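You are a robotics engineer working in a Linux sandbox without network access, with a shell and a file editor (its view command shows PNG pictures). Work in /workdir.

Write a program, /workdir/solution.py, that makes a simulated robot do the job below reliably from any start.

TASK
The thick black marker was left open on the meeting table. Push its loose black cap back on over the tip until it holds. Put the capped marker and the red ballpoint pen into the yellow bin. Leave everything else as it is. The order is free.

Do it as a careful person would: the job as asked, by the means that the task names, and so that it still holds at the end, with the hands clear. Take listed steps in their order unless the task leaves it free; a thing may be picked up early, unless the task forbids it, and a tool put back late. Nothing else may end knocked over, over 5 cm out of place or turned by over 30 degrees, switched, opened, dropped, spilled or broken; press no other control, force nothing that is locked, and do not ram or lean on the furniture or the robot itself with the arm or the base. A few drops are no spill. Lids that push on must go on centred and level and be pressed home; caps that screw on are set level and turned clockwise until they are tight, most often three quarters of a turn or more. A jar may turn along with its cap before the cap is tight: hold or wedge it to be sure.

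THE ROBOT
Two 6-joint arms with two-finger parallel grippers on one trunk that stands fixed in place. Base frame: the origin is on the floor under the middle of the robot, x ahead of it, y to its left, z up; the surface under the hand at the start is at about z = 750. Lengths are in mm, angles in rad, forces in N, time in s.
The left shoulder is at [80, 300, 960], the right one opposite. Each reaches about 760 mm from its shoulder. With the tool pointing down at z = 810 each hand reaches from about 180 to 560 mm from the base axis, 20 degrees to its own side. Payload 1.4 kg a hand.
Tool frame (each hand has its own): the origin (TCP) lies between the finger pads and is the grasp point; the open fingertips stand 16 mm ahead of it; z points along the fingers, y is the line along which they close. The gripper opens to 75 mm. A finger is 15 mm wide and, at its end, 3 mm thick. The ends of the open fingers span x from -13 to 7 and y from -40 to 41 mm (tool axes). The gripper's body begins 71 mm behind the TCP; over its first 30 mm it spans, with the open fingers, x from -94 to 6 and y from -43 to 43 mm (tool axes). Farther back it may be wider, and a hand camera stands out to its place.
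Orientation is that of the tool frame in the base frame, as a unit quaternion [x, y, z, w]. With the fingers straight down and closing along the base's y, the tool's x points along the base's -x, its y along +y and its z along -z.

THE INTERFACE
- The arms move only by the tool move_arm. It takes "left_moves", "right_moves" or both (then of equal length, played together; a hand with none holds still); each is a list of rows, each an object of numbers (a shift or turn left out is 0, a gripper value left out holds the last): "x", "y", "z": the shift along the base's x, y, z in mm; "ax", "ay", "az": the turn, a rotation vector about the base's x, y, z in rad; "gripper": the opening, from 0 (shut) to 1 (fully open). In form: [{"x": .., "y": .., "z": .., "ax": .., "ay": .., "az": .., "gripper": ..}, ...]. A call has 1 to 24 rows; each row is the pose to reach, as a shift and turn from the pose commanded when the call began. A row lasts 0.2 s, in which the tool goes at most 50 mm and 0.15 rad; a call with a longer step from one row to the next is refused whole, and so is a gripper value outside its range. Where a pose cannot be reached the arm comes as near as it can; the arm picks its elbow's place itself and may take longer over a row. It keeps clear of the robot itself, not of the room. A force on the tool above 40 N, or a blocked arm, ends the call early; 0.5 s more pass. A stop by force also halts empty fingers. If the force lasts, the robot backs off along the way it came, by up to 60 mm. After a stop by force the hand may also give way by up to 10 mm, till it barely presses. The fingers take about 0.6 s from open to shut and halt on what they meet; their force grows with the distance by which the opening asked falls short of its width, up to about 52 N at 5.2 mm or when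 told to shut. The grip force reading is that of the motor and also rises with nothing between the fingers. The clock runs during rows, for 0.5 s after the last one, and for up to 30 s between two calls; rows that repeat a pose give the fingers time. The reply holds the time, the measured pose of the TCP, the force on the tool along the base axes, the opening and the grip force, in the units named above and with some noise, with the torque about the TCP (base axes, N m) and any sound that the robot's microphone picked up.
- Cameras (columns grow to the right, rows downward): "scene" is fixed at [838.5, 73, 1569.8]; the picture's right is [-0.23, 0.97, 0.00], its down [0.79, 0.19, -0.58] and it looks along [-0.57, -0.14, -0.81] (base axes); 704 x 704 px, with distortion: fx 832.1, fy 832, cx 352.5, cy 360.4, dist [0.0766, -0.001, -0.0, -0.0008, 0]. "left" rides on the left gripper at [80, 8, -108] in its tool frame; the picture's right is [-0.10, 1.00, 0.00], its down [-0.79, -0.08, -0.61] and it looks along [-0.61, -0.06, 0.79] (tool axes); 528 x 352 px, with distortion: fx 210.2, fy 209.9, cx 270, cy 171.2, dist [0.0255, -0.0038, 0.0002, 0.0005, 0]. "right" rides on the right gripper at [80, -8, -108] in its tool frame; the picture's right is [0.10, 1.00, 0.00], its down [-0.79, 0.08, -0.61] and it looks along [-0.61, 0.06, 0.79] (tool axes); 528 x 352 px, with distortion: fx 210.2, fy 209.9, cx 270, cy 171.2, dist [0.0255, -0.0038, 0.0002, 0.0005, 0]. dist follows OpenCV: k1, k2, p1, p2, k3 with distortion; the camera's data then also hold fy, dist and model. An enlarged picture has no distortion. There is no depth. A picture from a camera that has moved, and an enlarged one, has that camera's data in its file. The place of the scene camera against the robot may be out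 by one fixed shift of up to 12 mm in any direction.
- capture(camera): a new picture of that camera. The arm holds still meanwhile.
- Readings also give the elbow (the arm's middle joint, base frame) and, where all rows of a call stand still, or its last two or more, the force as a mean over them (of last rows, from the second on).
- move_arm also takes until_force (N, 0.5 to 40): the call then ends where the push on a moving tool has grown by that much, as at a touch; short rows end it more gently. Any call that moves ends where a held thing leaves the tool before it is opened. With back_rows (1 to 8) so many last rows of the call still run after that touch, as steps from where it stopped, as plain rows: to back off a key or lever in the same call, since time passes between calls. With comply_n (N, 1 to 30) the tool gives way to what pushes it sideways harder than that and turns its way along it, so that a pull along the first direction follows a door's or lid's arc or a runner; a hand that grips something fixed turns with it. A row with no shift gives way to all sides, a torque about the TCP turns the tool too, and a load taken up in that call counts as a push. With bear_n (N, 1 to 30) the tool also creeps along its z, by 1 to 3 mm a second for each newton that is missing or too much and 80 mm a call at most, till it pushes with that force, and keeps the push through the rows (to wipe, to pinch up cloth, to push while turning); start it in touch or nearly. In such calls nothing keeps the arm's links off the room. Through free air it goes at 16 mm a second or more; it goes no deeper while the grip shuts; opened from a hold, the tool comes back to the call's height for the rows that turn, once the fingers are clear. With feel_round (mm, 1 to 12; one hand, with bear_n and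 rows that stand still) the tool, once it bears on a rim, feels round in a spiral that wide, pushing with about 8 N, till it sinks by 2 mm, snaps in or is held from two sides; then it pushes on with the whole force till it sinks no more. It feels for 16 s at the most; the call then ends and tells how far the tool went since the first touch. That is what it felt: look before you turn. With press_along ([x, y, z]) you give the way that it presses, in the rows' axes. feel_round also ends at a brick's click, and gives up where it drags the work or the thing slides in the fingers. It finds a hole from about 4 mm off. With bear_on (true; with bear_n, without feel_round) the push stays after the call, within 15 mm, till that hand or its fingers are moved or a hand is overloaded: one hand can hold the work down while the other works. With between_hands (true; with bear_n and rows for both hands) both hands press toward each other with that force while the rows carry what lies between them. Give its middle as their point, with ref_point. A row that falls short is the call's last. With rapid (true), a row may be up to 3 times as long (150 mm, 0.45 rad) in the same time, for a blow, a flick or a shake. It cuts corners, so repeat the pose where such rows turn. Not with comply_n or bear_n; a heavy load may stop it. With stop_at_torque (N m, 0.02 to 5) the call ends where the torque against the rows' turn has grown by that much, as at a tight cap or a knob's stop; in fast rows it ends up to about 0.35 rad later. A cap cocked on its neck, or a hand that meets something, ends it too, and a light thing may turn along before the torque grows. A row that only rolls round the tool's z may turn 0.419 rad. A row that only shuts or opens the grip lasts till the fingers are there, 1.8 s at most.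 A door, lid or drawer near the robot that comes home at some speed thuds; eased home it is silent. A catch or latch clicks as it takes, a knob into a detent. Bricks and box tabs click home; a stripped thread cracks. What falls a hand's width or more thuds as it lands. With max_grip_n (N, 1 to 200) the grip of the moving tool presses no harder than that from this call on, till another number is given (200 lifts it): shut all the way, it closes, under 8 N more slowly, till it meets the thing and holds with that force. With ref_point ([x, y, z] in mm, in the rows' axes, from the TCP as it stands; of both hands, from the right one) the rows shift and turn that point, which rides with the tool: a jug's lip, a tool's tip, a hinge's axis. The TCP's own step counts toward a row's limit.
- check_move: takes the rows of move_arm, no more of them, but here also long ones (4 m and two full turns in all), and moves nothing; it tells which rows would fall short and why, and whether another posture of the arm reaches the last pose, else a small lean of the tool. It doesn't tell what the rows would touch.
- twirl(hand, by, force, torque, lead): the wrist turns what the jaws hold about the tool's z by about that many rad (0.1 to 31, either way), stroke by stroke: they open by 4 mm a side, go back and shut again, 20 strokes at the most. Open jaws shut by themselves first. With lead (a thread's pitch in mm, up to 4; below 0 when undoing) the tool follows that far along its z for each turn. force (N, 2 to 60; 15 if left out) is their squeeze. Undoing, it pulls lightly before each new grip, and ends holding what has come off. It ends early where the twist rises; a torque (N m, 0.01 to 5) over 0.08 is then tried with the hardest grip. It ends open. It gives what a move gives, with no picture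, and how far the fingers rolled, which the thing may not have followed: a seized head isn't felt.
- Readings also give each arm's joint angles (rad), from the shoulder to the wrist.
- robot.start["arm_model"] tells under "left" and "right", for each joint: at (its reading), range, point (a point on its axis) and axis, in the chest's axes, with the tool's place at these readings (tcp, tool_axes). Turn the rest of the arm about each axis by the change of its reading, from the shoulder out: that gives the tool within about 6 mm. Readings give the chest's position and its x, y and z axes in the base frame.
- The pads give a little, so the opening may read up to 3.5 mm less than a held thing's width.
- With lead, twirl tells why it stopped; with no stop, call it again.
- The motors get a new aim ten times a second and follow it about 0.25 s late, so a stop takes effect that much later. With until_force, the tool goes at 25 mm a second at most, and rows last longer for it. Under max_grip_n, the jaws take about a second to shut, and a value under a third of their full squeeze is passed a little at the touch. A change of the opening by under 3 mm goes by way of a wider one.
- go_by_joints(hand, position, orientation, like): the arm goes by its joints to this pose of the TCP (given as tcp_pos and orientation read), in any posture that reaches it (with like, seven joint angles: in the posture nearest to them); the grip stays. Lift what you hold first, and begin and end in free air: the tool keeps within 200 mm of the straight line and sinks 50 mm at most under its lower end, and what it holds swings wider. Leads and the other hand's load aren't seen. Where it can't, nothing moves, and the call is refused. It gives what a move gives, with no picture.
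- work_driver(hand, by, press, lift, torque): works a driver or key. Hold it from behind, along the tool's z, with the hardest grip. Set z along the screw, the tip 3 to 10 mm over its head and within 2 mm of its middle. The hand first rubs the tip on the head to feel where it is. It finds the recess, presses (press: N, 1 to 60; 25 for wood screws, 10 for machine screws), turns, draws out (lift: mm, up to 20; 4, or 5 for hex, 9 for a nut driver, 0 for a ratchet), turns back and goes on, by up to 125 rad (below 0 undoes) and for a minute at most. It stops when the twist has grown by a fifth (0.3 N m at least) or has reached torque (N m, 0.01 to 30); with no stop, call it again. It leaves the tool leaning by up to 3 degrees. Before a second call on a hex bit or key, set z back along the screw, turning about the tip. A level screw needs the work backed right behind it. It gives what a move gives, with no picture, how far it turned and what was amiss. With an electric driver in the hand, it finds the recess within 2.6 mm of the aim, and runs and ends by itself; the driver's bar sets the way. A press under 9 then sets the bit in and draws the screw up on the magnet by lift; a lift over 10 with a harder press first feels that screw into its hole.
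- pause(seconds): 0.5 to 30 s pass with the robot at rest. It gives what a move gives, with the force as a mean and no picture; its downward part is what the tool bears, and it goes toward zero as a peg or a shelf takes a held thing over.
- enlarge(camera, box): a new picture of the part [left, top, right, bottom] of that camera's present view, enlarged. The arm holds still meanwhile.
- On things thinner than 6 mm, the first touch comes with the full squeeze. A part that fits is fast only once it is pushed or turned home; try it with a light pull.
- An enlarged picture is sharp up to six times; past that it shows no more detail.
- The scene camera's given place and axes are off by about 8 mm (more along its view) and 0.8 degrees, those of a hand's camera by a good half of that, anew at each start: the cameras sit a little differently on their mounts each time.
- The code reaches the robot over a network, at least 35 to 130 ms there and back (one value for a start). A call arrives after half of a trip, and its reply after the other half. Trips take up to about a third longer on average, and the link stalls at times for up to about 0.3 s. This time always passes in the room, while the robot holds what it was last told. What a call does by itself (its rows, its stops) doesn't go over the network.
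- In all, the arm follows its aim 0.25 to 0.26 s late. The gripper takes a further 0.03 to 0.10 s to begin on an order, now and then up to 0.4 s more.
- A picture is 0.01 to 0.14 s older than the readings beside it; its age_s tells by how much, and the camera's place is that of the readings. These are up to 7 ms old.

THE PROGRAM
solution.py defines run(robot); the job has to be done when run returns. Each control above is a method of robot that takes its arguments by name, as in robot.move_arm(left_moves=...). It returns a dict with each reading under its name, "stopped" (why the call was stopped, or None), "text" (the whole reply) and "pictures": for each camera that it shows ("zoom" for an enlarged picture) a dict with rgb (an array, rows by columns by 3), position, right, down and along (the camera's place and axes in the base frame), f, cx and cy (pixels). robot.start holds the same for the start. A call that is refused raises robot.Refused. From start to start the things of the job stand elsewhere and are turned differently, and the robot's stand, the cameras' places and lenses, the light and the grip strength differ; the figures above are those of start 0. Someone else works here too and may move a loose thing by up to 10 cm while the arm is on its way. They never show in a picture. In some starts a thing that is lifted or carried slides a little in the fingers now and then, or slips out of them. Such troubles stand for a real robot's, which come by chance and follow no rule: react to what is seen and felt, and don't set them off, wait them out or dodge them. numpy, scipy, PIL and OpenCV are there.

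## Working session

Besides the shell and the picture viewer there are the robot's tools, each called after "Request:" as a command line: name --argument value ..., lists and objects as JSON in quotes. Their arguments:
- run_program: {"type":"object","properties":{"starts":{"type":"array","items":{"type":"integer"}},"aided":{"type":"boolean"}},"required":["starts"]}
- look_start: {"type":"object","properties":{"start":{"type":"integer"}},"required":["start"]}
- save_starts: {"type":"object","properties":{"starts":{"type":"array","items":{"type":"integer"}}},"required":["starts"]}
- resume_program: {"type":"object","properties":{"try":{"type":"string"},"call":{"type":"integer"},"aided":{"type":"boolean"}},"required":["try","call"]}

Start 0 reads:
time: 0.0
left_tcp_pos: [398.2, 303.3, 885.8]
left_orientation: [-0.001, 1.0, 0.004, 0.003]
left_contact_force: [0.2, 0.6, 0.7]
left_moment: [0.0, 0.01, -0.02]
left_finger_gap: 74.6
left_gripper_force: 0.0
left_joint angles: [-0.005, 0.466, 0.0, 1.625, 1.045, 1.58, -0.003]
left_elbow: [195.9, 302.8, 1197.6]
right_tcp_pos: [397.6, -299.5, 884.6]
right_orientation: [-0.004, 1.0, -0.003, 0.001]
right_contact_force: [0.6, -0.4, -0.6]
right_moment: [-0.01, -0.02, 0.01]
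right_finger_gap: 74.9
right_gripper_force: 0.1
right_joint angles: [0.005, 0.468, 0.0, 1.628, 1.044, 1.576, -0.003]
right_elbow: [199.1, -300.2, 1193.5]
chest position: [-0.1, 0.1, 959.9]
chest axes: [[1.0, 0.0, 0.0], [0.0, 1.0, 0.0], [0.0, 0.0, 1.0]]
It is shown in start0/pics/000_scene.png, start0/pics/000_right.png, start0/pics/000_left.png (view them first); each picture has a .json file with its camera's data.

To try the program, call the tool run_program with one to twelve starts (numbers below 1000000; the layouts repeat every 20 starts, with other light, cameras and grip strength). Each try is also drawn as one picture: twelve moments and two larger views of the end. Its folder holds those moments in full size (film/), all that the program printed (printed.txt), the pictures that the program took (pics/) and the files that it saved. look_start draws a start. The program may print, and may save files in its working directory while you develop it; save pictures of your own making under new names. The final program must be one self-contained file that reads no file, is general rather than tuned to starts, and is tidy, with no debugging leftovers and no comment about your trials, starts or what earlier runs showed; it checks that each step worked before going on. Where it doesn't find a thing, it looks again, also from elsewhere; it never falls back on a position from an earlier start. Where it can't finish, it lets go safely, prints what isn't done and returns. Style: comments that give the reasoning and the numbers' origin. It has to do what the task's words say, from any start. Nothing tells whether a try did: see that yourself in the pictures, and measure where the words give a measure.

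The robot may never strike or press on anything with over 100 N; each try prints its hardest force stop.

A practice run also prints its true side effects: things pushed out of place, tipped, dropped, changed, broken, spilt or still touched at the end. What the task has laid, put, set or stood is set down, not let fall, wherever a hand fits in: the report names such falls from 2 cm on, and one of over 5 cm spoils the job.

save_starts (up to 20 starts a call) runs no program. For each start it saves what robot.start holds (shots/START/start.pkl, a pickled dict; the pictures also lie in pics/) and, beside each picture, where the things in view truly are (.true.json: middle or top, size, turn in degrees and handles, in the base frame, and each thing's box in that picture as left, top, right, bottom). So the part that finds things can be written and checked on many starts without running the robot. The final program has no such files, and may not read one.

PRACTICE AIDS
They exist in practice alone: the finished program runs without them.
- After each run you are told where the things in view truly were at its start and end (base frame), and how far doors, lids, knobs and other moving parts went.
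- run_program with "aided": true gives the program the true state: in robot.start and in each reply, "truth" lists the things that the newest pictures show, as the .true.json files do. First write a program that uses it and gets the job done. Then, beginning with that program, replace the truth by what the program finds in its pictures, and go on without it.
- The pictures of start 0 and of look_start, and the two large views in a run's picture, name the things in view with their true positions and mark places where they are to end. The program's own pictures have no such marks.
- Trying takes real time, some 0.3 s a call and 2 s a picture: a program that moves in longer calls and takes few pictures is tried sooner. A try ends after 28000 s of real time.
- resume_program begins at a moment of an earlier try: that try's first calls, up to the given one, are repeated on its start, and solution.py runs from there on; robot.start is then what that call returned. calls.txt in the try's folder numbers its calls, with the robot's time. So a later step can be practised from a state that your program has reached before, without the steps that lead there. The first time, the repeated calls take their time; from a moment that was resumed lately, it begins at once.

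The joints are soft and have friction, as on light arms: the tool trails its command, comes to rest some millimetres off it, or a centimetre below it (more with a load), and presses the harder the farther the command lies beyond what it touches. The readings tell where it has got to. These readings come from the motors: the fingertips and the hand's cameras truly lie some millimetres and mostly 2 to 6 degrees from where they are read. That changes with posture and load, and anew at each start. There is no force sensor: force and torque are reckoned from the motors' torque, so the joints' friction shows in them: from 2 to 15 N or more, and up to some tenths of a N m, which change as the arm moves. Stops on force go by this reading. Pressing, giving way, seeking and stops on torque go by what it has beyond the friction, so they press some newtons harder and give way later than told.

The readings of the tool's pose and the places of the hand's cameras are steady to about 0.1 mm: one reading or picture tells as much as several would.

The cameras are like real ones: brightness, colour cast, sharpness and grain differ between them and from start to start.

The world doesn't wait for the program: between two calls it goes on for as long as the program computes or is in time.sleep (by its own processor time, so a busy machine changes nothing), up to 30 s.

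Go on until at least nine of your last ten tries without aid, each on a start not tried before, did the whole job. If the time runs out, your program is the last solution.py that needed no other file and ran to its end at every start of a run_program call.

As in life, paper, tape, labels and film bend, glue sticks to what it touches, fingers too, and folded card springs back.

```bash
cd /workdir; ls -laR . | head -50; cat start0/pics/*.json; nproc; python3 -c "import cv2, scipy, numpy, sys; print(cv2.__version__, scipy.__version__, numpy.__version__, sys.version)"
```

```text
.:
total 16
drwxr-xr-x  4 agent agent 4096 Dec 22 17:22 .
drwxr-xr-x 22 root  root  4096 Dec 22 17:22 ..
drwxr-xr-x  2 agent agent 4096 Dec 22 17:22 pics
drwxr-xr-x  3 agent agent 4096 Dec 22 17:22 start0

./pics:
total 8
drwxr-xr-x 2 agent agent 4096 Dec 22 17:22 .
drwxr-xr-x 4 agent agent 4096 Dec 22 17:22 ..

./start0:
total 12
drwxr-xr-x 3 agent agent 4096 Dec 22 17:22 .
drwxr-xr-x 4 agent agent 4096 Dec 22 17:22 ..
drwxr-xr-x 2 agent agent 4096 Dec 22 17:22 pics

./start0/pics:
total 936
drwxr-xr-x 2 agent agent   4096 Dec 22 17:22 .
drwxr-xr-x 3 agent agent   4096 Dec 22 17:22 ..
-rw-r--r-- 1 agent agent    273 Jan  1  1970 000_left.json
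-rw-r--r-- 1 agent agent 195204 Jan  1  1970 000_left.png
-rw-r--r-- 1 agent agent    272 Jan  1  1970 000_right.json
-rw-r--r-- 1 agent agent 197397 Jan  1  1970 000_right.png
-rw-r--r-- 1 agent agent    271 Jan  1  1970 000_scene.json
-rw-r--r-- 1 agent agent 539149 Jan  1  1970 000_scene.png
{"position": [318.3, 309.6, 993.5], "right": [0.0967, 0.9952, 0.0088], "down": [0.784, -0.0816, 0.6154], "along": [0.6132, -0.0527, -0.7882], "f": 210.2, "cx": 270.0, "cy": 171.2, "fy": 209.9, "dist": [0.0255, -0.0038, 0.0002, 0.0005, 0], "model": "radial", "age_s": 0.022}{"position": [316.5, -306.9, 992.5], "right": [-0.1047, 0.9945, -0.0059], "down": [0.7853, 0.0864, 0.613], "along": [0.6101, 0.0596, -0.79], "f": 210.2, "cx": 270.0, "cy": 171.2, "fy": 209.9, "dist": [0.0255, -0.0038, 0.0002, 0.0005, 0], "model": "radial", "age_s": 0.048}{"position": [838.5, 73.0, 1569.8], "right": [-0.2316, 0.9728, 0.0], "down": [0.7893, 0.1879, -0.5846], "along": [-0.5687, -0.1354, -0.8113], "f": 832.1, "cx": 352.5, "cy": 360.4, "fy": 832.0, "dist": [0.0766, -0.001, -0.0, -0.0008, 0], "model": "radial", "age_s": 0.029}2
4.12.0 1.16.1 2.3.5 3.13.15 (main, Aug  5 2026, 12:25:43) [GCC 15.3.0]
```

View /workdir/start0/pics/000_scene.png

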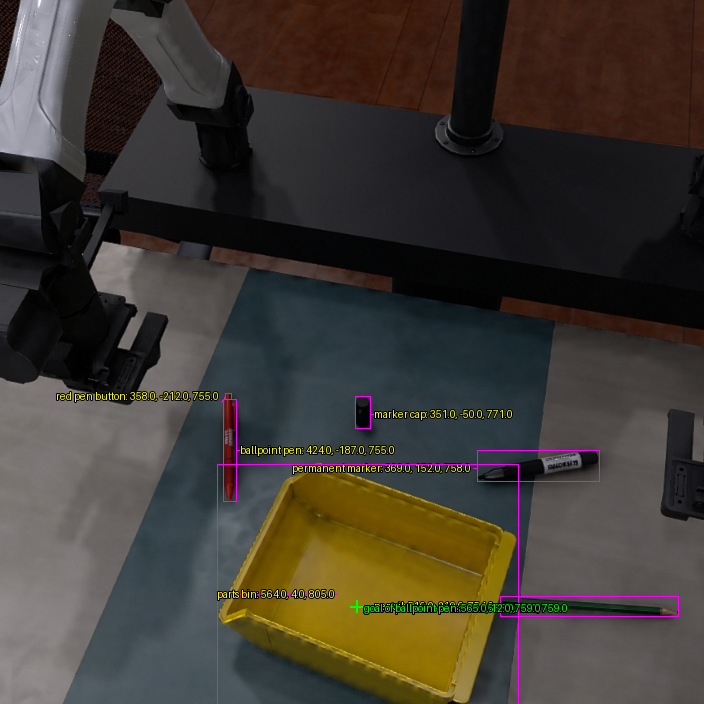

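View /workdir/start0/pics/000_left.png

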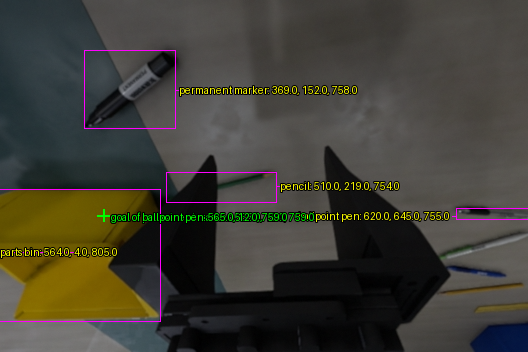

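View /workdir/start0/pics/000_right.png

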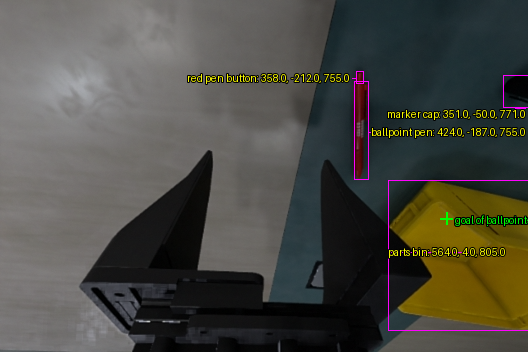

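Request:
save_starts --starts '[0,1,2,3,4,5,6,7,8,9,10,11,12,13,14,15,16,17,18,19]'

```text
shots/0: start.pkl, pics/000_scene.true.json, pics/000_right.true.json, pics/000_left.true.json
shots/1: start.pkl, pics/000_scene.true.json, pics/000_right.true.json, pics/000_left.true.json
shots/2: start.pkl, pics/000_scene.true.json, pics/000_right.true.json, pics/000_left.true.json
shots/3: start.pkl, pics/000_scene.true.json, pics/000_right.true.json, pics/000_left.true.json
shots/4: start.pkl, pics/000_scene.true.json, pics/000_right.true.json, pics/000_left.true.json
shots/5: start.pkl, pics/000_scene.true.json, pics/000_right.true.json, pics/000_left.true.json
shots/6: start.pkl, pics/000_scene.true.json, pics/000_right.true.json, pics/000_left.true.json
shots/7: start.pkl, pics/000_scene.true.json, pics/000_right.true.json, pics/000_left.true.json
shots/8: start.pkl, pics/000_scene.true.json, pics/000_right.true.json, pics/000_left.true.json
shots/9: start.pkl, pics/000_scene.true.json, pics/000_right.true.json, pics/000_left.true.json
shots/10: start.pkl, pics/000_scene.true.json, pics/000_right.true.json, pics/000_left.true.json
shots/11: start.pkl, pics/000_scene.true.json, pics/000_right.true.json, pics/000_left.true.json
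shots/12: start.pkl, pics/000_scene.true.json, pics/000_right.true.json, pics/000_left.true.json
shots/13: start.pkl, pics/000_scene.true.json, pics/000_right.true.json, pics/000_left.true.json
shots/14: start.pkl, pics/000_scene.true.json, pics/000_right.true.json, pics/000_left.true.json
shots/15: start.pkl, pics/000_scene.true.json, pics/000_right.true.json, pics/000_left.true.json
shots/16: start.pkl, pics/000_scene.true.json, pics/000_right.true.json, pics/000_left.true.json
shots/17: start.pkl, pics/000_scene.true.json, pics/000_right.true.json, pics/000_left.true.json
shots/18: start.pkl, pics/000_scene.true.json, pics/000_right.true.json, pics/000_left.true.json
shots/19: start.pkl, pics/000_scene.true.json, pics/000_right.true.json, pics/000_left.true.json
```

```bash
cd /workdir; cat shots/0/pics/000_scene.true.json; echo; python3 -c "
import pickle, pprint
s=pickle.load(open('shots/0/start.pkl','rb'))
for k,v in s.items():
    if k=='pictures':
        for c,p in v.items(): print(c,{kk:(vv if kk!='rgb' else vv.shape) for kk,vv in p.items()})
    else: print(k, pprint.pformat(v, width=200))
"
python3 -c "
from PIL import Image
for j in range(0,20,4):
    im=Image.new('RGB',(1408,1408))
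    for i in range(4):
        im.paste(Image.open(f'shots/{j+i}/pics/000_scene.png'),((i%2)*704,(i//2)*704))
    im.save(f'pics/sheet{j}.png')
"
```

```text
{"time_s": 0.0, "things": [{"name": "permanent marker", "centre": [369.0, 152.0, 758.0], "size": [17.0, 17.0, 136.0], "yaw": -97.0, "tilt": 90, "foot_top_z": [750.0, 767.0], "box": [477, 450, 599, 481]}, {"name": "parts bin", "centre": [564.0, 4.0, 805.0], "size": [238.0, 162.0, 110.0], "yaw": -98.0, "tilt": 0, "foot_top_z": [750.0, 860.0], "box": [217, 464, 518, 722]}, {"name": "ballpoint pen", "centre": [424.0, -187.0, 755.0], "size": [10.0, 13.0, 130.0], "yaw": -70.0, "tilt": 90, "foot_top_z": [750.0, 760.0], "box": [223, 399, 236, 501]}, {"name": "red pen button", "centre": [358.0, -212.0, 755.0], "moves": "slides", "axis": [0.94, 0.33, 0.0], "now": -0.0, "shut_open": [0.0, 5.0], "box": [225, 393, 231, 399]}, {"name": "pencil", "centre": [510.0, 219.0, 754.0], "size": [7.0, 8.0, 172.0], "yaw": -85.0, "tilt": 90, "foot_top_z": [750.0, 757.0], "box": [500, 596, 678, 616]}, {"name": "marker cap", "centre": [351.0, -50.0, 771.0], "size": [18.0, 21.0, 42.0], "yaw": -90.0, "tilt": 0, "foot_top_z": [750.0, 792.0], "box": [355, 396, 370, 428]}, {"name": "ballpoint pen", "centre": [620.0, 645.0, 755.0], "size": [10.0, 13.0, 130.0], "yaw": 169.0, "tilt": 90, "foot_top_z": [750.0, 760.0]}]}
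stopped None
text ('time: 0.0\n'
 'left_tcp_pos: [398.2, 303.3, 885.8]\n'
 'left_orientation: [-0.001, 1.0, 0.004, 0.003]\n'
 'left_contact_force: [0.2, 0.6, 0.7]\n'
 'left_moment: [0.0, 0.01, -0.02]\n'
 'left_finger_gap: 74.6\n'
 'left_gripper_force: 0.0\n'
 'left_joint angles: [-0.005, 0.466, 0.0, 1.625, 1.045, 1.58, -0.003]\n'
 'left_elbow: [195.9, 302.8, 1197.6]\n'
 'right_tcp_pos: [397.6, -299.5, 884.6]\n'
 'right_orientation: [-0.004, 1.0, -0.003, 0.001]\n'
 'right_contact_force: [0.6, -0.4, -0.6]\n'
 'right_moment: [-0.01, -0.02, 0.01]\n'
 'right_finger_gap: 74.9\n'
 'right_gripper_force: 0.1\n'
 'right_joint angles: [0.005, 0.468, 0.0, 1.628, 1.044, 1.576, -0.003]\n'
 'right_elbow: [199.1, -300.2, 1193.5]\n'
 'chest position: [-0.1, 0.1, 959.9]\n'
 'chest axes: [[1.0, 0.0, 0.0], [0.0, 1.0, 0.0], [0.0, 0.0, 1.0]]')
time 0.0
left_tcp_pos [398.2, 303.3, 885.8]
left_orientation [-0.001, 1.0, 0.004, 0.003]
left_contact_force [0.2, 0.6, 0.7]
left_moment [0.0, 0.01, -0.02]
left_finger_gap 74.6
left_gripper_force 0.0
left_joint angles [-0.005, 0.466, 0.0, 1.625, 1.045, 1.58, -0.003]
left_elbow [195.9, 302.8, 1197.6]
right_tcp_pos [397.6, -299.5, 884.6]
right_orientation [-0.004, 1.0, -0.003, 0.001]
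right_contact_force [0.6, -0.4, -0.6]
right_moment [-0.01, -0.02, 0.01]
right_finger_gap 74.9
right_gripper_force 0.1
right_joint angles [0.005, 0.468, 0.0, 1.628, 1.044, 1.576, -0.003]
right_elbow [199.1, -300.2, 1193.5]
chest position [-0.1, 0.1, 959.9]
chest axes [[1.0, 0.0, 0.0], [0.0, 1.0, 0.0], [0.0, 0.0, 1.0]]
scene {'position': array([ 838.5,   73. , 1569.8]), 'right': array([-0.2316,  0.9728,  0.    ]), 'down': array([ 0.7893,  0.1879, -0.5846]), 'along': array([-0.5687, -0.1354, -0.8113]), 'f': 832.1, 'cx': 352.5, 'cy': 360.4, 'fy': 832.0, 'dist': array([ 0.0766, -0.001 , -0.    , -0.0008,  0.    ]), 'model': 'radial', 'age_s': 0.029, 'rgb': (704, 704, 3)}
right {'position': array([ 316.5, -306.9,  992.5]), 'right': array([-0.1047,  0.9945, -0.0059]), 'down': array([0.7853, 0.0864, 0.613 ]), 'along': array([ 0.6101,  0.0596, -0.79  ]), 'f': 210.2, 'cx': 270.0, 'cy': 171.2, 'fy': 209.9, 'dist': array([ 0.0255, -0.0038,  0.0002,  0.0005,  0.    ]), 'model': 'radial', 'age_s': 0.048, 'rgb': (352, 528, 3)}
left {'position': array([318.3, 309.6, 993.5]), 'right': array([0.0967, 0.9952, 0.0088]), 'down': array([ 0.784 , -0.0816,  0.6154]), 'along': array([ 0.6132, -0.0527, -0.7882]), 'f': 210.2, 'cx': 270.0, 'cy': 171.2, 'fy': 209.9, 'dist': array([ 0.0255, -0.0038,  0.0002,  0.0005,  0.    ]), 'model': 'radial', 'age_s': 0.022, 'rgb': (352, 528, 3)}
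arm_model {'left': {'at': [-0.00524, 0.4653, 0.0, 1.6249, 1.04528, 1.57882, -0.00401],
          'axis': [[0.0, 0.0, -1.0], [-0.0052, 1.0, 0.0], [0.0, 0.0, 0.0], [-0.0052, 1.0, 0.0], [-0.0052, 1.0, 0.0], [1.0, 0.0052, 0.0061], [-0.0061, -0.0081, 0.9999]],
          'point': [[60.0, 300.0, -40.9], [80.0, 300.1, 0.0], [80.0, 300.1, 0.0], [198.5, 300.7, 235.9], [440.9, 302.0, 166.4], [480.9, 302.2, 92.7], [441.6, 302.3, 57.1]],
          'range': [[-2.58309, 3.01942], [-1.53589, 2.05949], [0.0, 0.0], [0.03491, 3.05433], [-1.53589, 1.53589], [0.03491, 3.10669], [-2.05949, 2.05949]],
          'slides': [False, False, False, False, False, False, False],
          'tcp': [398.4, 303.3, -74.1],
          'tool_axes': [[-1.0, -0.0012, -0.0061], [-0.0012, 1.0, 0.0081], [0.0061, 0.0081, -0.9999]]},
 'right': {'at': [0.00471, 0.46792, 0.0, 1.62752, 1.04388, 1.57673, -0.00349],
           'axis': [[0.0, 0.0, 1.0], [-0.0047, 1.0, 0.0], [0.0, 0.0, 0.0], [-0.0047, 1.0, 0.0], [-0.0047, 1.0, 0.0], [-1.0, -0.0047, -0.0023], [0.0023, -0.006, -1.0]],
           'point': [[60.0, -300.0, -40.9], [80.0, -299.9, 0.0], [80.0, -299.9, 0.0], [199.1, -299.3, 235.6], [441.2, -298.2, 164.9], [480.8, -298.0, 90.9], [441.4, -298.4, 55.6]],
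           'range': [[-2.58309, 3.01942], [-1.53589, 2.05949], [0.0, 0.0], [0.03491, 3.05433], [-1.53589, 1.53589], [0.03491, 3.10669], [-2.05949, 2.05949]],
           'slides': [False, False, False, False, False, False, False],
           'tcp': [397.7, -299.6, -75.5],
           'tool_axes': [[-1.0, -0.0081, -0.0023], [-0.0081, 1.0, -0.006], [0.0023, -0.006, -1.0]]}}
```

View /workdir/pics/sheet0.png

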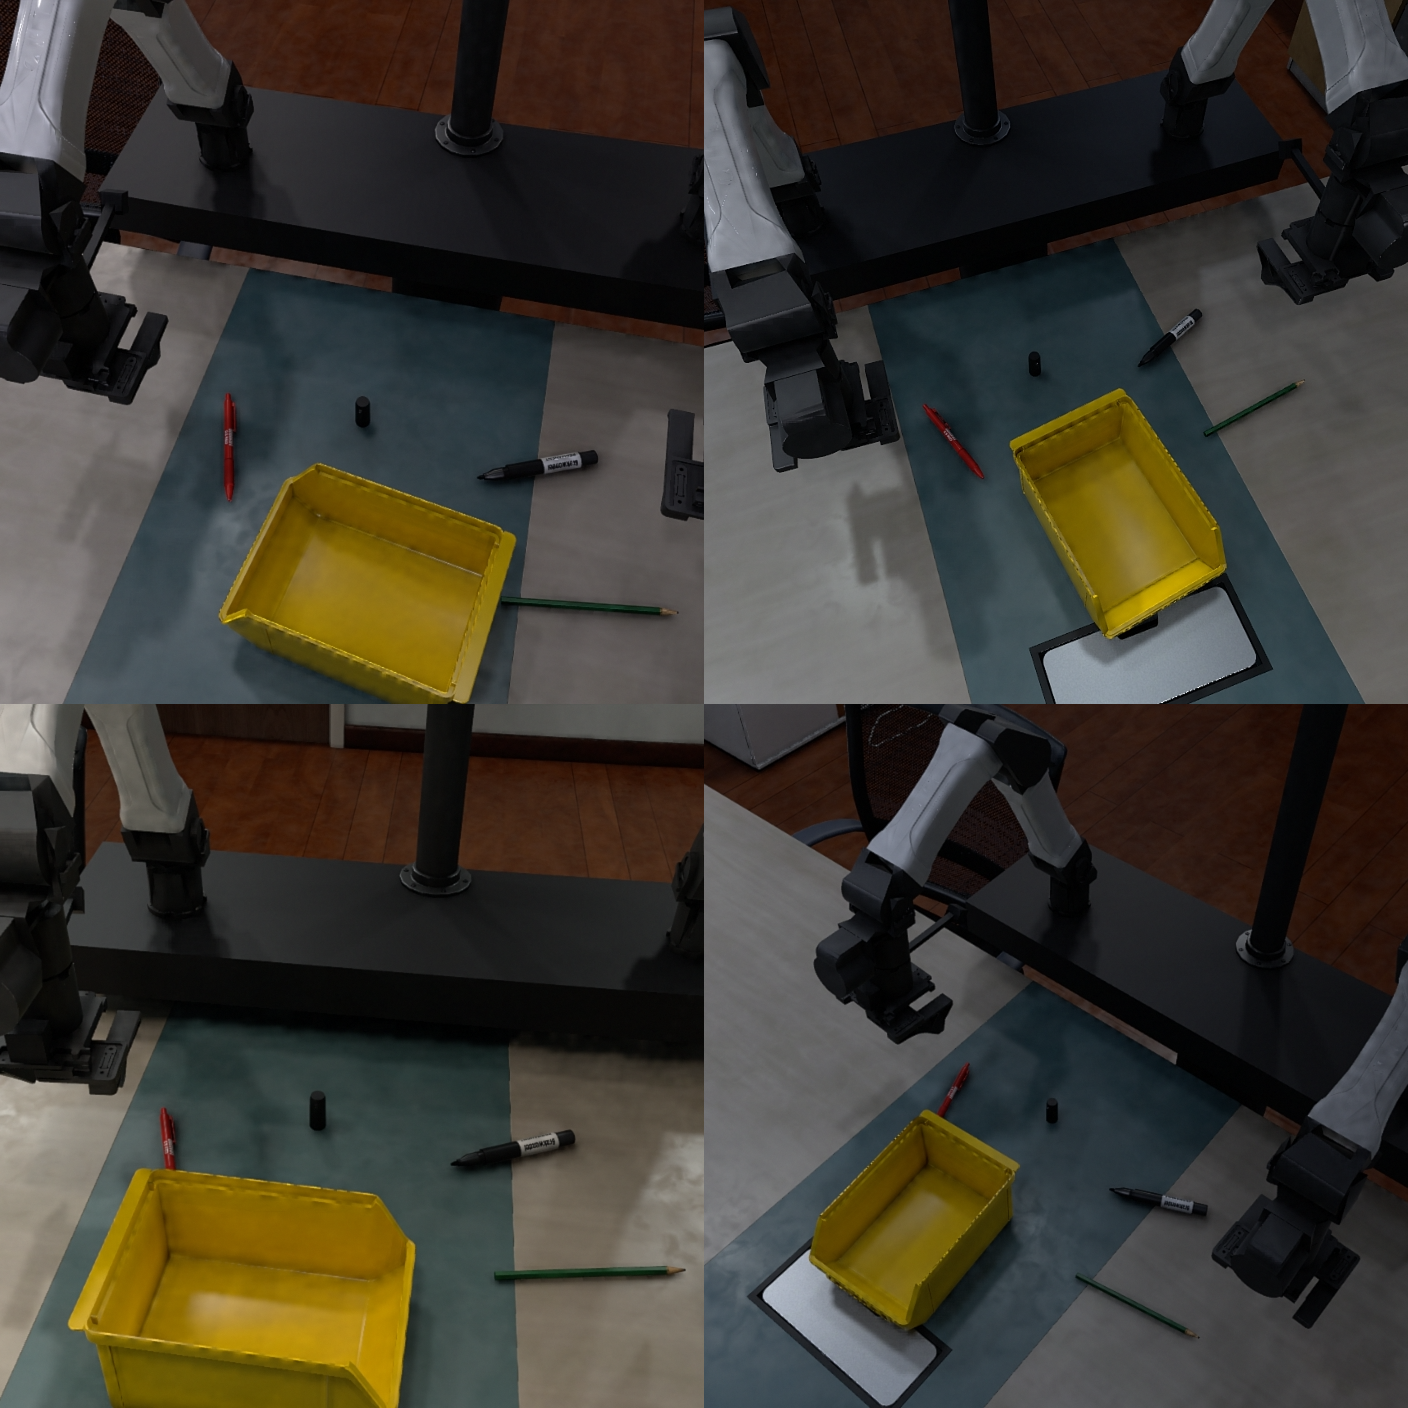

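```bash
cd /workdir; python3 -c "
import json,pickle
for i in range(20):
    th={}
    for c in ['scene','left','right']:
        for t in json.load(open(f'shots/{i}/pics/000_{c}.true.json'))['things']:
            th[(t['name'],tuple(t['centre']))]=t
    s=pickle.load(open(f'shots/{i}/start.pkl','rb'))
    print(i, s['pictures']['scene']['position'], s['pictures']['scene']['f'], s['left_tcp_pos'], s['right_tcp_pos'])
    print('    ', '; '.join(f\"{k[0]} {[int(v) for v in k[1]]} {t.get('yaw')} {t.get('tilt') if 'cap' in k[0] else ''}\" for k,t in sorted(th.items())))
    print('    ', [t['size'] for k,t in sorted(th.items()) if k[0] in ('parts bin','marker cap','permanent marker')])
"
python3 -c "
from PIL import Image
im=Image.new('RGB',(1760,1760))
for i in range(16):
    im.paste(Image.open(f'shots/{4+i}/pics/000_scene.png').resize((440,440)),((i%4)*440,(i//4)*440))
im.save(f'pics/sheetall.png')
"
```

```text
0 [ 838.5   73.  1569.8] 832.1 [398.2, 303.3, 885.8] [397.6, -299.5, 884.6]
     ballpoint pen [424, -187, 755] -70.0 ; ballpoint pen [620, 645, 755] 169.0 ; marker cap [351, -50, 771] -90.0 0; parts bin [564, 4, 805] -98.0 ; pencil [510, 219, 754] -85.0 ; permanent marker [369, 152, 758] -97.0 ; red pen button [358, -212, 755] None 
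     [[18.0, 21.0, 42.0], [238.0, 162.0, 110.0], [17.0, 17.0, 136.0]]
1 [ 840.1 -199.5 1605.7] 689.3 [393.6, 299.7, 890.2] [396.9, -302.2, 884.7]
     ballpoint pen [424, -187, 755] -70.0 ; ballpoint pen [620, 645, 755] 169.0 ; marker cap [351, -50, 771] -90.0 0; parts bin [601, -35, 805] 9.0 ; pencil [510, 219, 754] -85.0 ; permanent marker [369, 152, 758] -97.0 ; red pen button [358, -212, 755] None 
     [[18.0, 21.0, 42.0], [238.0, 162.0, 110.0], [17.0, 17.0, 136.0]]
2 [1022.1   -2.5 1451.4] 950.1 [397.3, 303.2, 885.6] [396.8, -302.7, 884.6]
     ballpoint pen [374, -237, 755] -70.0 ; ballpoint pen [570, 595, 755] 169.0 ; ballpoint pen [657, 618, 755] 26.0 ; cable box lid [706, -100, 748] None ; clear pen button [584, 665, 755] None ; marker cap [301, -100, 771] -90.0 0; parts bin [567, -110, 805] 88.0 ; pencil [460, 169, 754] -85.0 ; permanent marker [319, 102, 758] -97.0 ; red pen button [308, -262, 755] None 
     [[18.0, 21.0, 42.0], [238.0, 162.0, 110.0], [17.0, 17.0, 136.0]]
3 [ 991.8  424.6 1900.5] 950.1 [398.1, 303.0, 885.0] [396.8, -302.5, 884.3]
     ballpoint pen [424, -237, 755] -70.0 ; ballpoint pen [620, 595, 755] 169.0 ; cable box lid [756, -100, 748] None ; marker cap [351, -100, 771] -90.0 0; parts bin [617, -105, 805] 4.0 ; pencil [510, 169, 754] -85.0 ; permanent marker [369, 102, 758] -97.0 ; red pen button [358, -262, 755] None 
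     [[18.0, 21.0, 42.0], [238.0, 162.0, 110.0], [17.0, 17.0, 136.0]]
4 [ 887.9 -169.4 1582.6] 746.9 [396.9, 298.6, 885.6] [398.2, -302.6, 884.7]
     ballpoint pen [424, -187, 755] -70.0 ; ballpoint pen [620, 645, 755] 169.0 ; marker cap [351, -50, 771] -90.0 0; parts bin [591, -94, 805] -93.0 ; pencil [510, 219, 754] -85.0 ; permanent marker [369, 152, 758] -97.0 ; red pen button [358, -212, 755] None 
     [[18.0, 21.0, 42.0], [238.0, 162.0, 110.0], [17.0, 17.0, 136.0]]
5 [1055.2  315.7 1434.7] 677.3 [396.5, 302.9, 885.4] [397.2, -303.1, 884.6]
     ballpoint pen [424, -187, 755] -70.0 ; ballpoint pen [620, 645, 755] 169.0 ; marker cap [351, -50, 771] -90.0 0; parts bin [631, -134, 805] 83.0 ; pencil [510, 219, 754] -85.0 ; permanent marker [369, 152, 758] -97.0 ; red pen button [358, -212, 755] None 
     [[18.0, 21.0, 42.0], [238.0, 162.0, 110.0], [17.0, 17.0, 136.0]]
6 [ 835.4 -334.5 1540.6] 702.8 [396.0, 297.3, 885.4] [397.4, -297.9, 884.4]
     ballpoint pen [374, -137, 755] -70.0 ; cable box lid [706, 0, 748] None ; marker cap [301, 0, 771] -90.0 0; parts bin [581, -41, 805] 103.0 ; pencil [460, 269, 754] -85.0 ; permanent marker [319, 202, 758] -97.0 ; red pen button [308, -162, 755] None 
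     [[18.0, 21.0, 42.0], [238.0, 162.0, 110.0], [17.0, 17.0, 136.0]]
7 [1003.9   91.5 1378.4] 859.3 [397.1, 302.8, 885.3] [399.4, -300.9, 884.6]
     ballpoint pen [424, -187, 755] -70.0 ; ballpoint pen [620, 645, 755] 169.0 ; marker cap [351, -50, 771] -90.0 0; parts bin [542, -11, 805] 0.0 ; pencil [510, 219, 754] -85.0 ; permanent marker [369, 152, 758] -97.0 ; red pen button [358, -212, 755] None 
     [[18.0, 21.0, 42.0], [238.0, 162.0, 110.0], [17.0, 17.0, 136.0]]
8 [1195.3 -698.5 1608.8] 950.1 [397.9, 299.5, 885.9] [397.6, -302.5, 884.6]
     ballpoint pen [424, -187, 755] -70.0 ; ballpoint pen [620, 645, 755] 169.0 ; marker cap [351, -50, 771] -90.0 0; parts bin [620, -154, 805] 108.0 ; pencil [510, 219, 754] -85.0 ; permanent marker [369, 152, 758] -97.0 ; red pen button [358, -212, 755] None 
     [[18.0, 21.0, 42.0], [238.0, 162.0, 110.0], [17.0, 17.0, 136.0]]
9 [ 765.3 -130.9 1563.3] 766.0 [397.7, 299.7, 884.9] [397.3, -299.7, 884.8]
     ballpoint pen [374, -187, 755] -70.0 ; ballpoint pen [570, 645, 755] 169.0 ; cable box lid [706, -50, 748] None ; marker cap [301, -50, 771] -90.0 0; parts bin [489, -22, 805] -87.0 ; pencil [460, 219, 754] -85.0 ; permanent marker [319, 152, 758] -97.0 ; red pen button [308, -212, 755] None ; white pen button [688, 605, 755] None 
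     [[18.0, 21.0, 42.0], [238.0, 162.0, 110.0], [17.0, 17.0, 136.0]]
10 [ 993.6  -98.1 1444.8] 803.3 [398.5, 301.1, 884.8] [397.4, -298.4, 884.1]
     ballpoint pen [424, -137, 755] -70.0 ; marker cap [351, 0, 771] -90.0 0; parts bin [557, -6, 805] -4.0 ; pencil [510, 269, 754] -85.0 ; permanent marker [369, 202, 758] -97.0 ; red pen button [358, -162, 755] None 
     [[18.0, 21.0, 42.0], [238.0, 162.0, 110.0], [17.0, 17.0, 136.0]]
11 [ 878.7  146.2 1530.7] 846.5 [396.8, 303.0, 885.6] [398.4, -302.5, 884.6]
     ballpoint pen [374, -237, 755] -70.0 ; ballpoint pen [570, 595, 755] 169.0 ; ballpoint pen [657, 618, 755] 26.0 ; cable box lid [706, -100, 748] None ; clear pen button [584, 665, 755] None ; marker cap [301, -100, 771] -90.0 0; parts bin [532, -18, 805] -9.0 ; pencil [460, 169, 754] -85.0 ; permanent marker [319, 102, 758] -97.0 ; red pen button [308, -262, 755] None 
     [[18.0, 21.0, 42.0], [238.0, 162.0, 110.0], [17.0, 17.0, 136.0]]
12 [1037.6 -486.3 1850.6] 950.1 [396.2, 303.0, 884.8] [398.5, -299.7, 884.6]
     ballpoint pen [374, -187, 755] -70.0 ; ballpoint pen [570, 645, 755] 169.0 ; cable box lid [706, -50, 748] None ; marker cap [301, -50, 771] -90.0 0; parts bin [579, -124, 805] 74.0 ; pencil [460, 219, 754] -85.0 ; permanent marker [319, 152, 758] -97.0 ; red pen button [308, -212, 755] None ; white pen button [688, 605, 755] None 
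     [[18.0, 21.0, 42.0], [238.0, 162.0, 110.0], [17.0, 17.0, 136.0]]
13 [ 906.   -46.  1625.4] 822.3 [398.3, 300.9, 885.3] [396.8, -303.0, 884.7]
     ballpoint pen [374, -237, 755] -70.0 ; ballpoint pen [570, 595, 755] 169.0 ; ballpoint pen [657, 618, 755] 26.0 ; cable box lid [706, -100, 748] None ; clear pen button [584, 665, 755] None ; marker cap [301, -100, 771] -90.0 0; parts bin [588, -139, 805] -93.0 ; pencil [460, 169, 754] -85.0 ; permanent marker [319, 102, 758] -97.0 ; red pen button [308, -262, 755] None 
     [[18.0, 21.0, 42.0], [238.0, 162.0, 110.0], [17.0, 17.0, 136.0]]
14 [ 899.8  195.3 1562.3] 811.5 [397.9, 299.9, 885.6] [397.3, -302.8, 884.7]
     ballpoint pen [374, -237, 755] -70.0 ; ballpoint pen [570, 595, 755] 169.0 ; ballpoint pen [657, 618, 755] 26.0 ; cable box lid [706, -100, 748] None ; clear pen button [584, 665, 755] None ; marker cap [301, -100, 771] -90.0 0; parts bin [564, -99, 805] 6.0 ; pencil [460, 169, 754] -85.0 ; permanent marker [319, 102, 758] -97.0 ; red pen button [308, -262, 755] None 
     [[18.0, 21.0, 42.0], [238.0, 162.0, 110.0], [17.0, 17.0, 136.0]]
15 [1034.3   88.  1427. ] 921.5 [393.4, 302.7, 890.7] [397.8, -303.1, 884.8]
     ballpoint pen [374, -237, 755] -70.0 ; ballpoint pen [570, 595, 755] 169.0 ; ballpoint pen [657, 618, 755] 26.0 ; cable box lid [706, -100, 748] None ; clear pen button [584, 665, 755] None ; marker cap [301, -100, 771] -90.0 0; parts bin [546, -59, 805] 23.0 ; pencil [460, 169, 754] -85.0 ; permanent marker [319, 102, 758] -97.0 ; red pen button [308, -262, 755] None 
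     [[18.0, 21.0, 42.0], [238.0, 162.0, 110.0], [17.0, 17.0, 136.0]]
16 [1020.2 -256.4 1902.2] 950.1 [396.3, 302.9, 887.3] [398.2, -303.1, 884.7]
     ballpoint pen [474, -237, 755] -70.0 ; ballpoint pen [670, 595, 755] 169.0 ; marker cap [401, -100, 771] -90.0 0; parts bin [576, -56, 805] -85.0 ; pencil [560, 169, 754] -85.0 ; permanent marker [419, 102, 758] -97.0 ; red pen button [408, -262, 755] None 
     [[18.0, 21.0, 42.0], [238.0, 162.0, 110.0], [17.0, 17.0, 136.0]]
17 [1029.  -516.9 1689.7] 950.1 [394.2, 300.6, 887.3] [399.8, -297.6, 884.5]
     ballpoint pen [374, -137, 755] -70.0 ; cable box lid [706, 0, 748] None ; marker cap [301, 0, 771] -90.0 0; parts bin [509, 26, 805] -174.0 ; pencil [460, 269, 754] -85.0 ; permanent marker [319, 202, 758] -97.0 ; red pen button [308, -162, 755] None ; usb charger [704, 55, 685] -90.0 
     [[18.0, 21.0, 42.0], [238.0, 162.0, 110.0], [17.0, 17.0, 136.0]]
18 [1016.3  269.5 1347.7] 829.6 [396.2, 299.5, 886.0] [397.8, -302.9, 884.7]
     ballpoint pen [374, -237, 755] -70.0 ; ballpoint pen [570, 595, 755] 169.0 ; ballpoint pen [657, 618, 755] 26.0 ; cable box lid [706, -100, 748] None ; clear pen button [584, 665, 755] None ; marker cap [301, -100, 771] -90.0 0; parts bin [558, -50, 805] 8.0 ; pencil [460, 169, 754] -85.0 ; permanent marker [319, 102, 758] -97.0 ; red pen button [308, -262, 755] None 
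     [[18.0, 21.0, 42.0], [238.0, 162.0, 110.0], [17.0, 17.0, 136.0]]
19 [ 891.2 -221.8 1427.2] 856.7 [397.5, 301.4, 886.6] [398.4, -297.6, 884.4]
     ballpoint pen [374, -137, 755] -70.0 ; cable box lid [706, 0, 748] None ; marker cap [301, 0, 771] -90.0 0; parts bin [492, 53, 805] -86.0 ; pencil [460, 269, 754] -85.0 ; permanent marker [319, 202, 758] -97.0 ; red pen button [308, -162, 755] None 
     [[18.0, 21.0, 42.0], [238.0, 162.0, 110.0], [17.0, 17.0, 136.0]]
```

View /workdir/pics/sheetall.png

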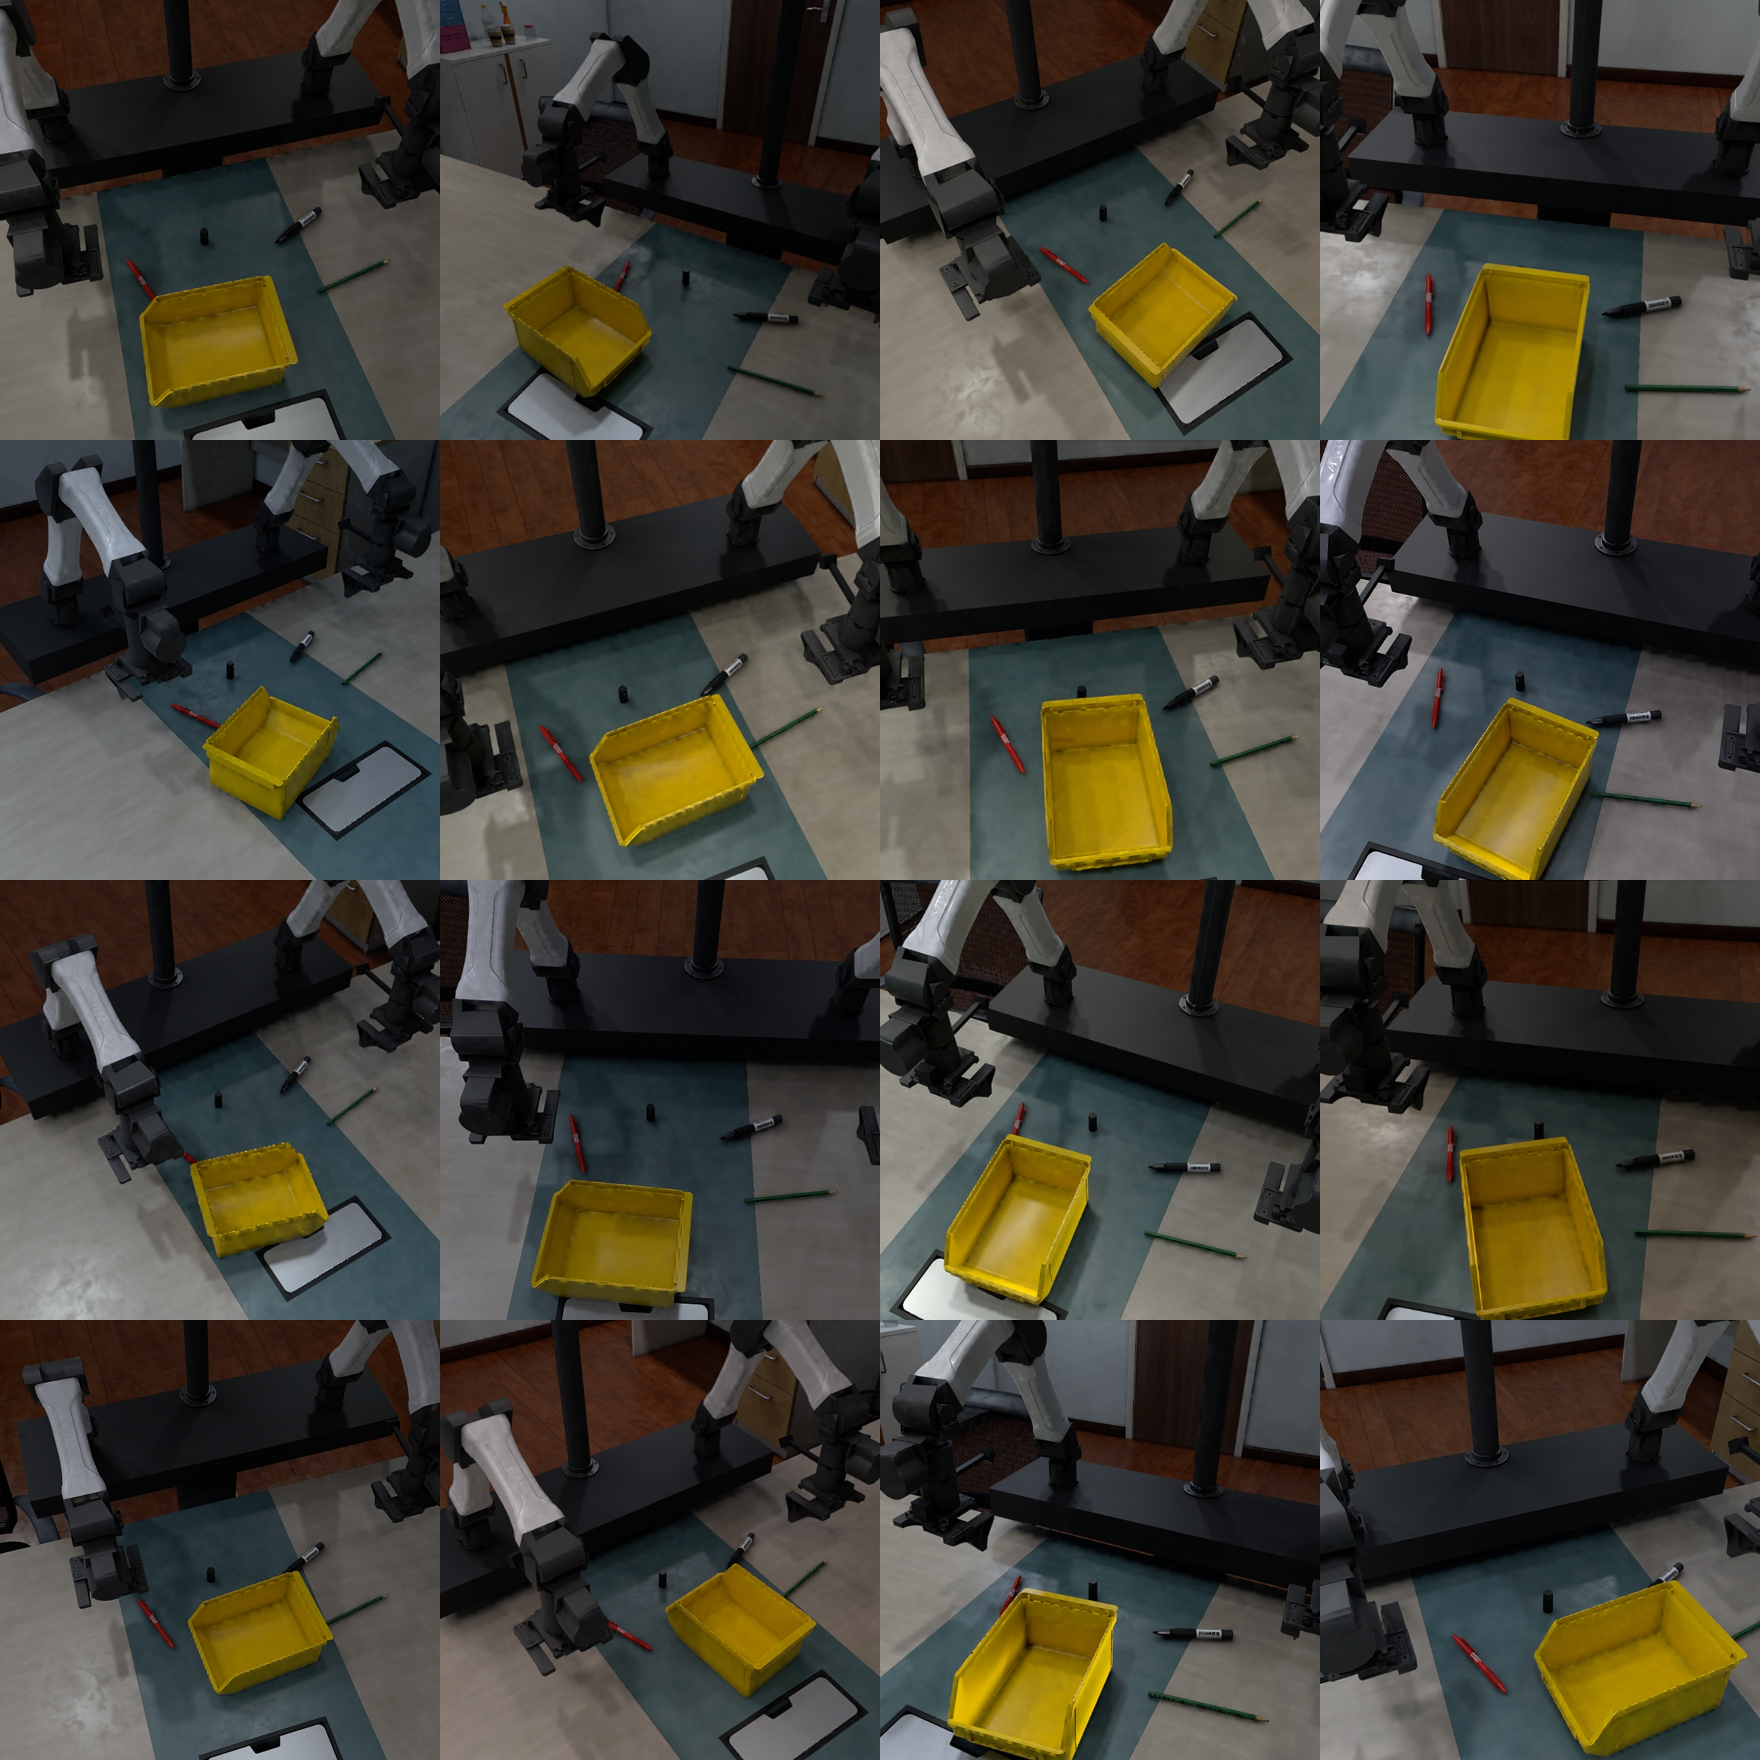

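```bash
cd /workdir; cat > solution.py <<'EOF'
import numpy as np
def run(robot):
    for t in robot.start["truth"]: print(t)
    th={t['name']:t for t in robot.start["truth"] if 'box' in t}
    p=robot.start['pictures']['scene']
    def px(P):
        d=np.array(P)-p['position']; z=d@p['along']
        return p['cx']+p['f']*(d@p['right'])/z, p['cy']+p['f']*(d@p['down'])/z
    for P,r in (([351,-50,771],45),([369,152,758],80),([424,-187,755],80)):
        u,v=px(P)
        o=robot.enlarge(camera='scene',box=[int(u-r),int(v-r),int(u+r),int(v+r)])
        print({k:(v if k!='rgb' else v.shape) for k,v in o['pictures']['zoom'].items()})
    rows=[dict(x=-47*k/8,y=250*k/8,z=-20*k/8) for k in range(1,9)]
    o=robot.move_arm(right_moves=rows); print(o['text'], list(o['pictures']))
    o=robot.capture(camera='right'); print(o['text'], list(o['pictures']))
    o=robot.enlarge(camera='right',box=[200,20,340,160])
    print({k:(v if k!='rgb' else v.shape) for k,v in o['pictures']['zoom'].items()})
    print(o['text'])
    print(o.keys())
EOF
```

```text
(no output)
```

Request:
run_program --starts '[0]' --aided true

```text
start 0: the program ran to its end; ended at 3 s after 6 calls; force stops 0; side effects: none; picture: runs/002_start0/film.png
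truly, at the start (base frame, mm): permanent marker middle [369.0, 152.0, 758.0], turned -97.0 degrees; parts bin middle [564.0, 4.0, 805.0], turned -98.0 degrees; ballpoint pen middle [424.0, -187.0, 755.0], turned -70.0 degrees; red pen button middle [358.0, -212.0, 755.0], slid to -0.0 (shut 0.0, open 5.0); pencil middle [510.0, 219.0, 754.0], turned -85.0 degrees; marker cap middle [351.0, -50.0, 771.0], turned -90.0 degrees; ballpoint pen middle [620.0, 645.0, 755.0], turned 169.0 degrees
truly, at the end (base frame, mm): permanent marker middle [369.0, 152.0, 758.0], turned -97.0 degrees; parts bin middle [564.0, 4.0, 805.0], turned -98.0 degrees; ballpoint pen middle [424.0, -187.0, 755.0], turned -70.0 degrees; marker cap middle [351.0, -50.0, 771.0], turned -90.0 degrees; red pen button middle [358.0, -212.0, 755.0], slid to -0.0 (shut 0.0, open 5.0); pencil middle [510.0, 219.0, 754.0], turned -85.0 degrees; ballpoint pen middle [620.0, 645.0, 755.0], turned 169.0 degrees
truly, parts that move: red pen button slides from 0 (shut) to 5 (open) mm: -0 at the start, -0 to -0 on the way, -0 at the end; cable box lid turns from 0 (shut) to 105 (open) degrees: -0 at the start, -0 to -0 on the way, -0 at the end
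: [358.0, -212.0, 755.0], 'moves': 'slides', 'axis': [0.94, 0.33, 0.0], 'now': -0.0, 'shut_open': [0.0, 5.0]}
{'name': 'pencil', 'centre': [510.0, 219.0, 754.0], 'size': [7.0, 8.0, 172.0], 'yaw': -85.0, 'tilt': 90, 'foot_top_z': [750.0, 757.0]}
{'name': 'marker cap', 'centre': [351.0, -50.0, 771.0], 'size': [18.0, 21.0, 42.0], 'yaw': -90.0, 'tilt': 0, 'foot_top_z': [750.0, 792.0]}
{'name': 'ballpoint pen', 'centre': [620.0, 645.0, 755.0], 'size': [10.0, 13.0, 130.0], 'yaw': 169.0, 'tilt': 90, 'foot_top_z': [750.0, 760.0]}
{'position': array([ 838.5,   73. , 1569.8]), 'right': array([-0.2316,  0.9728,  0.    ]), 'down': array([ 0.7893,  0.1879, -0.5846]), 'along': array([-0.5687, -0.1354, -0.8113]), 'f': 6509.4, 'cx': 402.5, 'cy': -51.7, 'age_s': 0.032, 'rgb': (704, 704, 3)}
{'position': array([ 838.5,   73. , 1569.8]), 'right': array([-0.2316,  0.9728,  0.    ]), 'down': array([ 0.7893,  0.1879, -0.5846]), 'along': array([-0.5687, -0.1354, -0.8113]), 'f': 3676.2, 'cx': -388.4, 'cy': -121.3, 'age_s': 0.045, 'rgb': (704, 704, 3)}
{'position': array([ 838.5,   73. , 1569.8]), 'right': array([-0.2316,  0.9728,  0.    ]), 'down': array([ 0.7893,  0.1879, -0.5846]), 'along': array([-0.5687, -0.1354, -0.8113]), 'f': 3674.4, 'cx': 968.9, 'cy': -38.0, 'age_s': 0.048, 'rgb': (704, 704, 3)}
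time: 2.4
left_tcp_pos: [398.2, 303.6, 885.8]
left_orientation: [-0.001, 1.0, 0.004, 0.003]
left_contact_force: [0.3, 0.0, 0.4]
left_moment: [0.0, 0.02, 0.02]
left_finger_gap: 74.6
left_gripper_force: 0.1
left_joint angles: [-0.005, 0.466, 0.0, 1.625, 1.045, 1.58, -0.003]
left_elbow: [195.9, 302.8, 1197.6]
right_tcp_pos: [351.6, -48.4, 865.8]
right_orientation: [-0.005, 1.0, 0.002, 0.003]
right_contact_force: [-6.5, -6.0, -0.7]
right_moment: [0.04, -0.05, 0.05]
right_finger_gap: 74.9
right_gripper_force: 0.0
right_joint angles: [0.644, 0.628, 0.0, 1.452, 1.054, 1.571, 0.634]
right_elbow: [198.1, -196.5, 1171.5]
right joints allow a turn about the tool's z of: [1.396, -2.793]
chest position: [-0.1, 0.1, 959.9]
chest axes: [[1.0, 0.0, 0.0], [0.0, 1.0, 0.0], [0.0, 0.0, 1.0]] []
taken ['right']
{'position': array([270.1, -56.7, 973.4]), 'right': array([-0.1072,  0.9942,  0.0036]), 'down': array([0.7837, 0.0823, 0.6156]), 'along': array([ 0.6118,  0.069 , -0.788 ]), 'f': 537.3, 'cx': 264.0, 'cy': 382.5, 'age_s': 0.024, 'rgb': (354, 528, 3)}
2.56 times; it has an f, cx and cy of its own
dict_keys(['stopped', 'text', '2.56 times; it has an f, cx and cy of its own', 'truth', 'pictures'])
```

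```bash
cd /workdir; ls -R runs/002_start0; cat runs/002_start0/calls.txt; python3 -c "
from PIL import Image
import glob
fs=sorted(glob.glob('runs/002_start0/pics/*.png'))
fs=[f for f in fs if '000_' not in f]
print(fs)
im=Image.new('RGB',(1408,1408))
for i,f in enumerate(fs[:3]):
    im.paste(Image.open(f).point(lambda v:int(255*(v/255)**0.5)),((i%2)*704,(i//2)*704))
for i,f in enumerate(fs[3:]):
    im.paste(Image.open(f).point(lambda v:int(255*(v/255)**0.5)),(704,704+352*i))
im.save('pics/a.png')
"
```

```text
runs/002_start0:
calls.txt
film
film.png
pics
printed.txt
solution.py

runs/002_start0/film:
00_0s.png
01_0s.png
02_0s.png
03_0s.png
04_0s.png
05_0s.png
06_3s.png
07_3s.png
08_3s.png
09_3s.png
10_3s.png
11_3s.png

runs/002_start0/pics:
000_left.json
000_left.png
000_right.json
000_right.png
000_scene.json
000_scene.png
001_zoom.json
001_zoom.png
002_zoom.json
002_zoom.png
003_zoom.json
003_zoom.png
005_right.json
005_right.png
006_zoom.json
006_zoom.png
1 0.1 s enlarge
2 0.1 s enlarge
3 0.2 s enlarge
4 2.4 s move_arm
5 2.5 s capture
6 2.5 s enlarge
['runs/002_start0/pics/001_zoom.png', 'runs/002_start0/pics/002_zoom.png', 'runs/002_start0/pics/003_zoom.png', 'runs/002_start0/pics/005_right.png', 'runs/002_start0/pics/006_zoom.png']
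```

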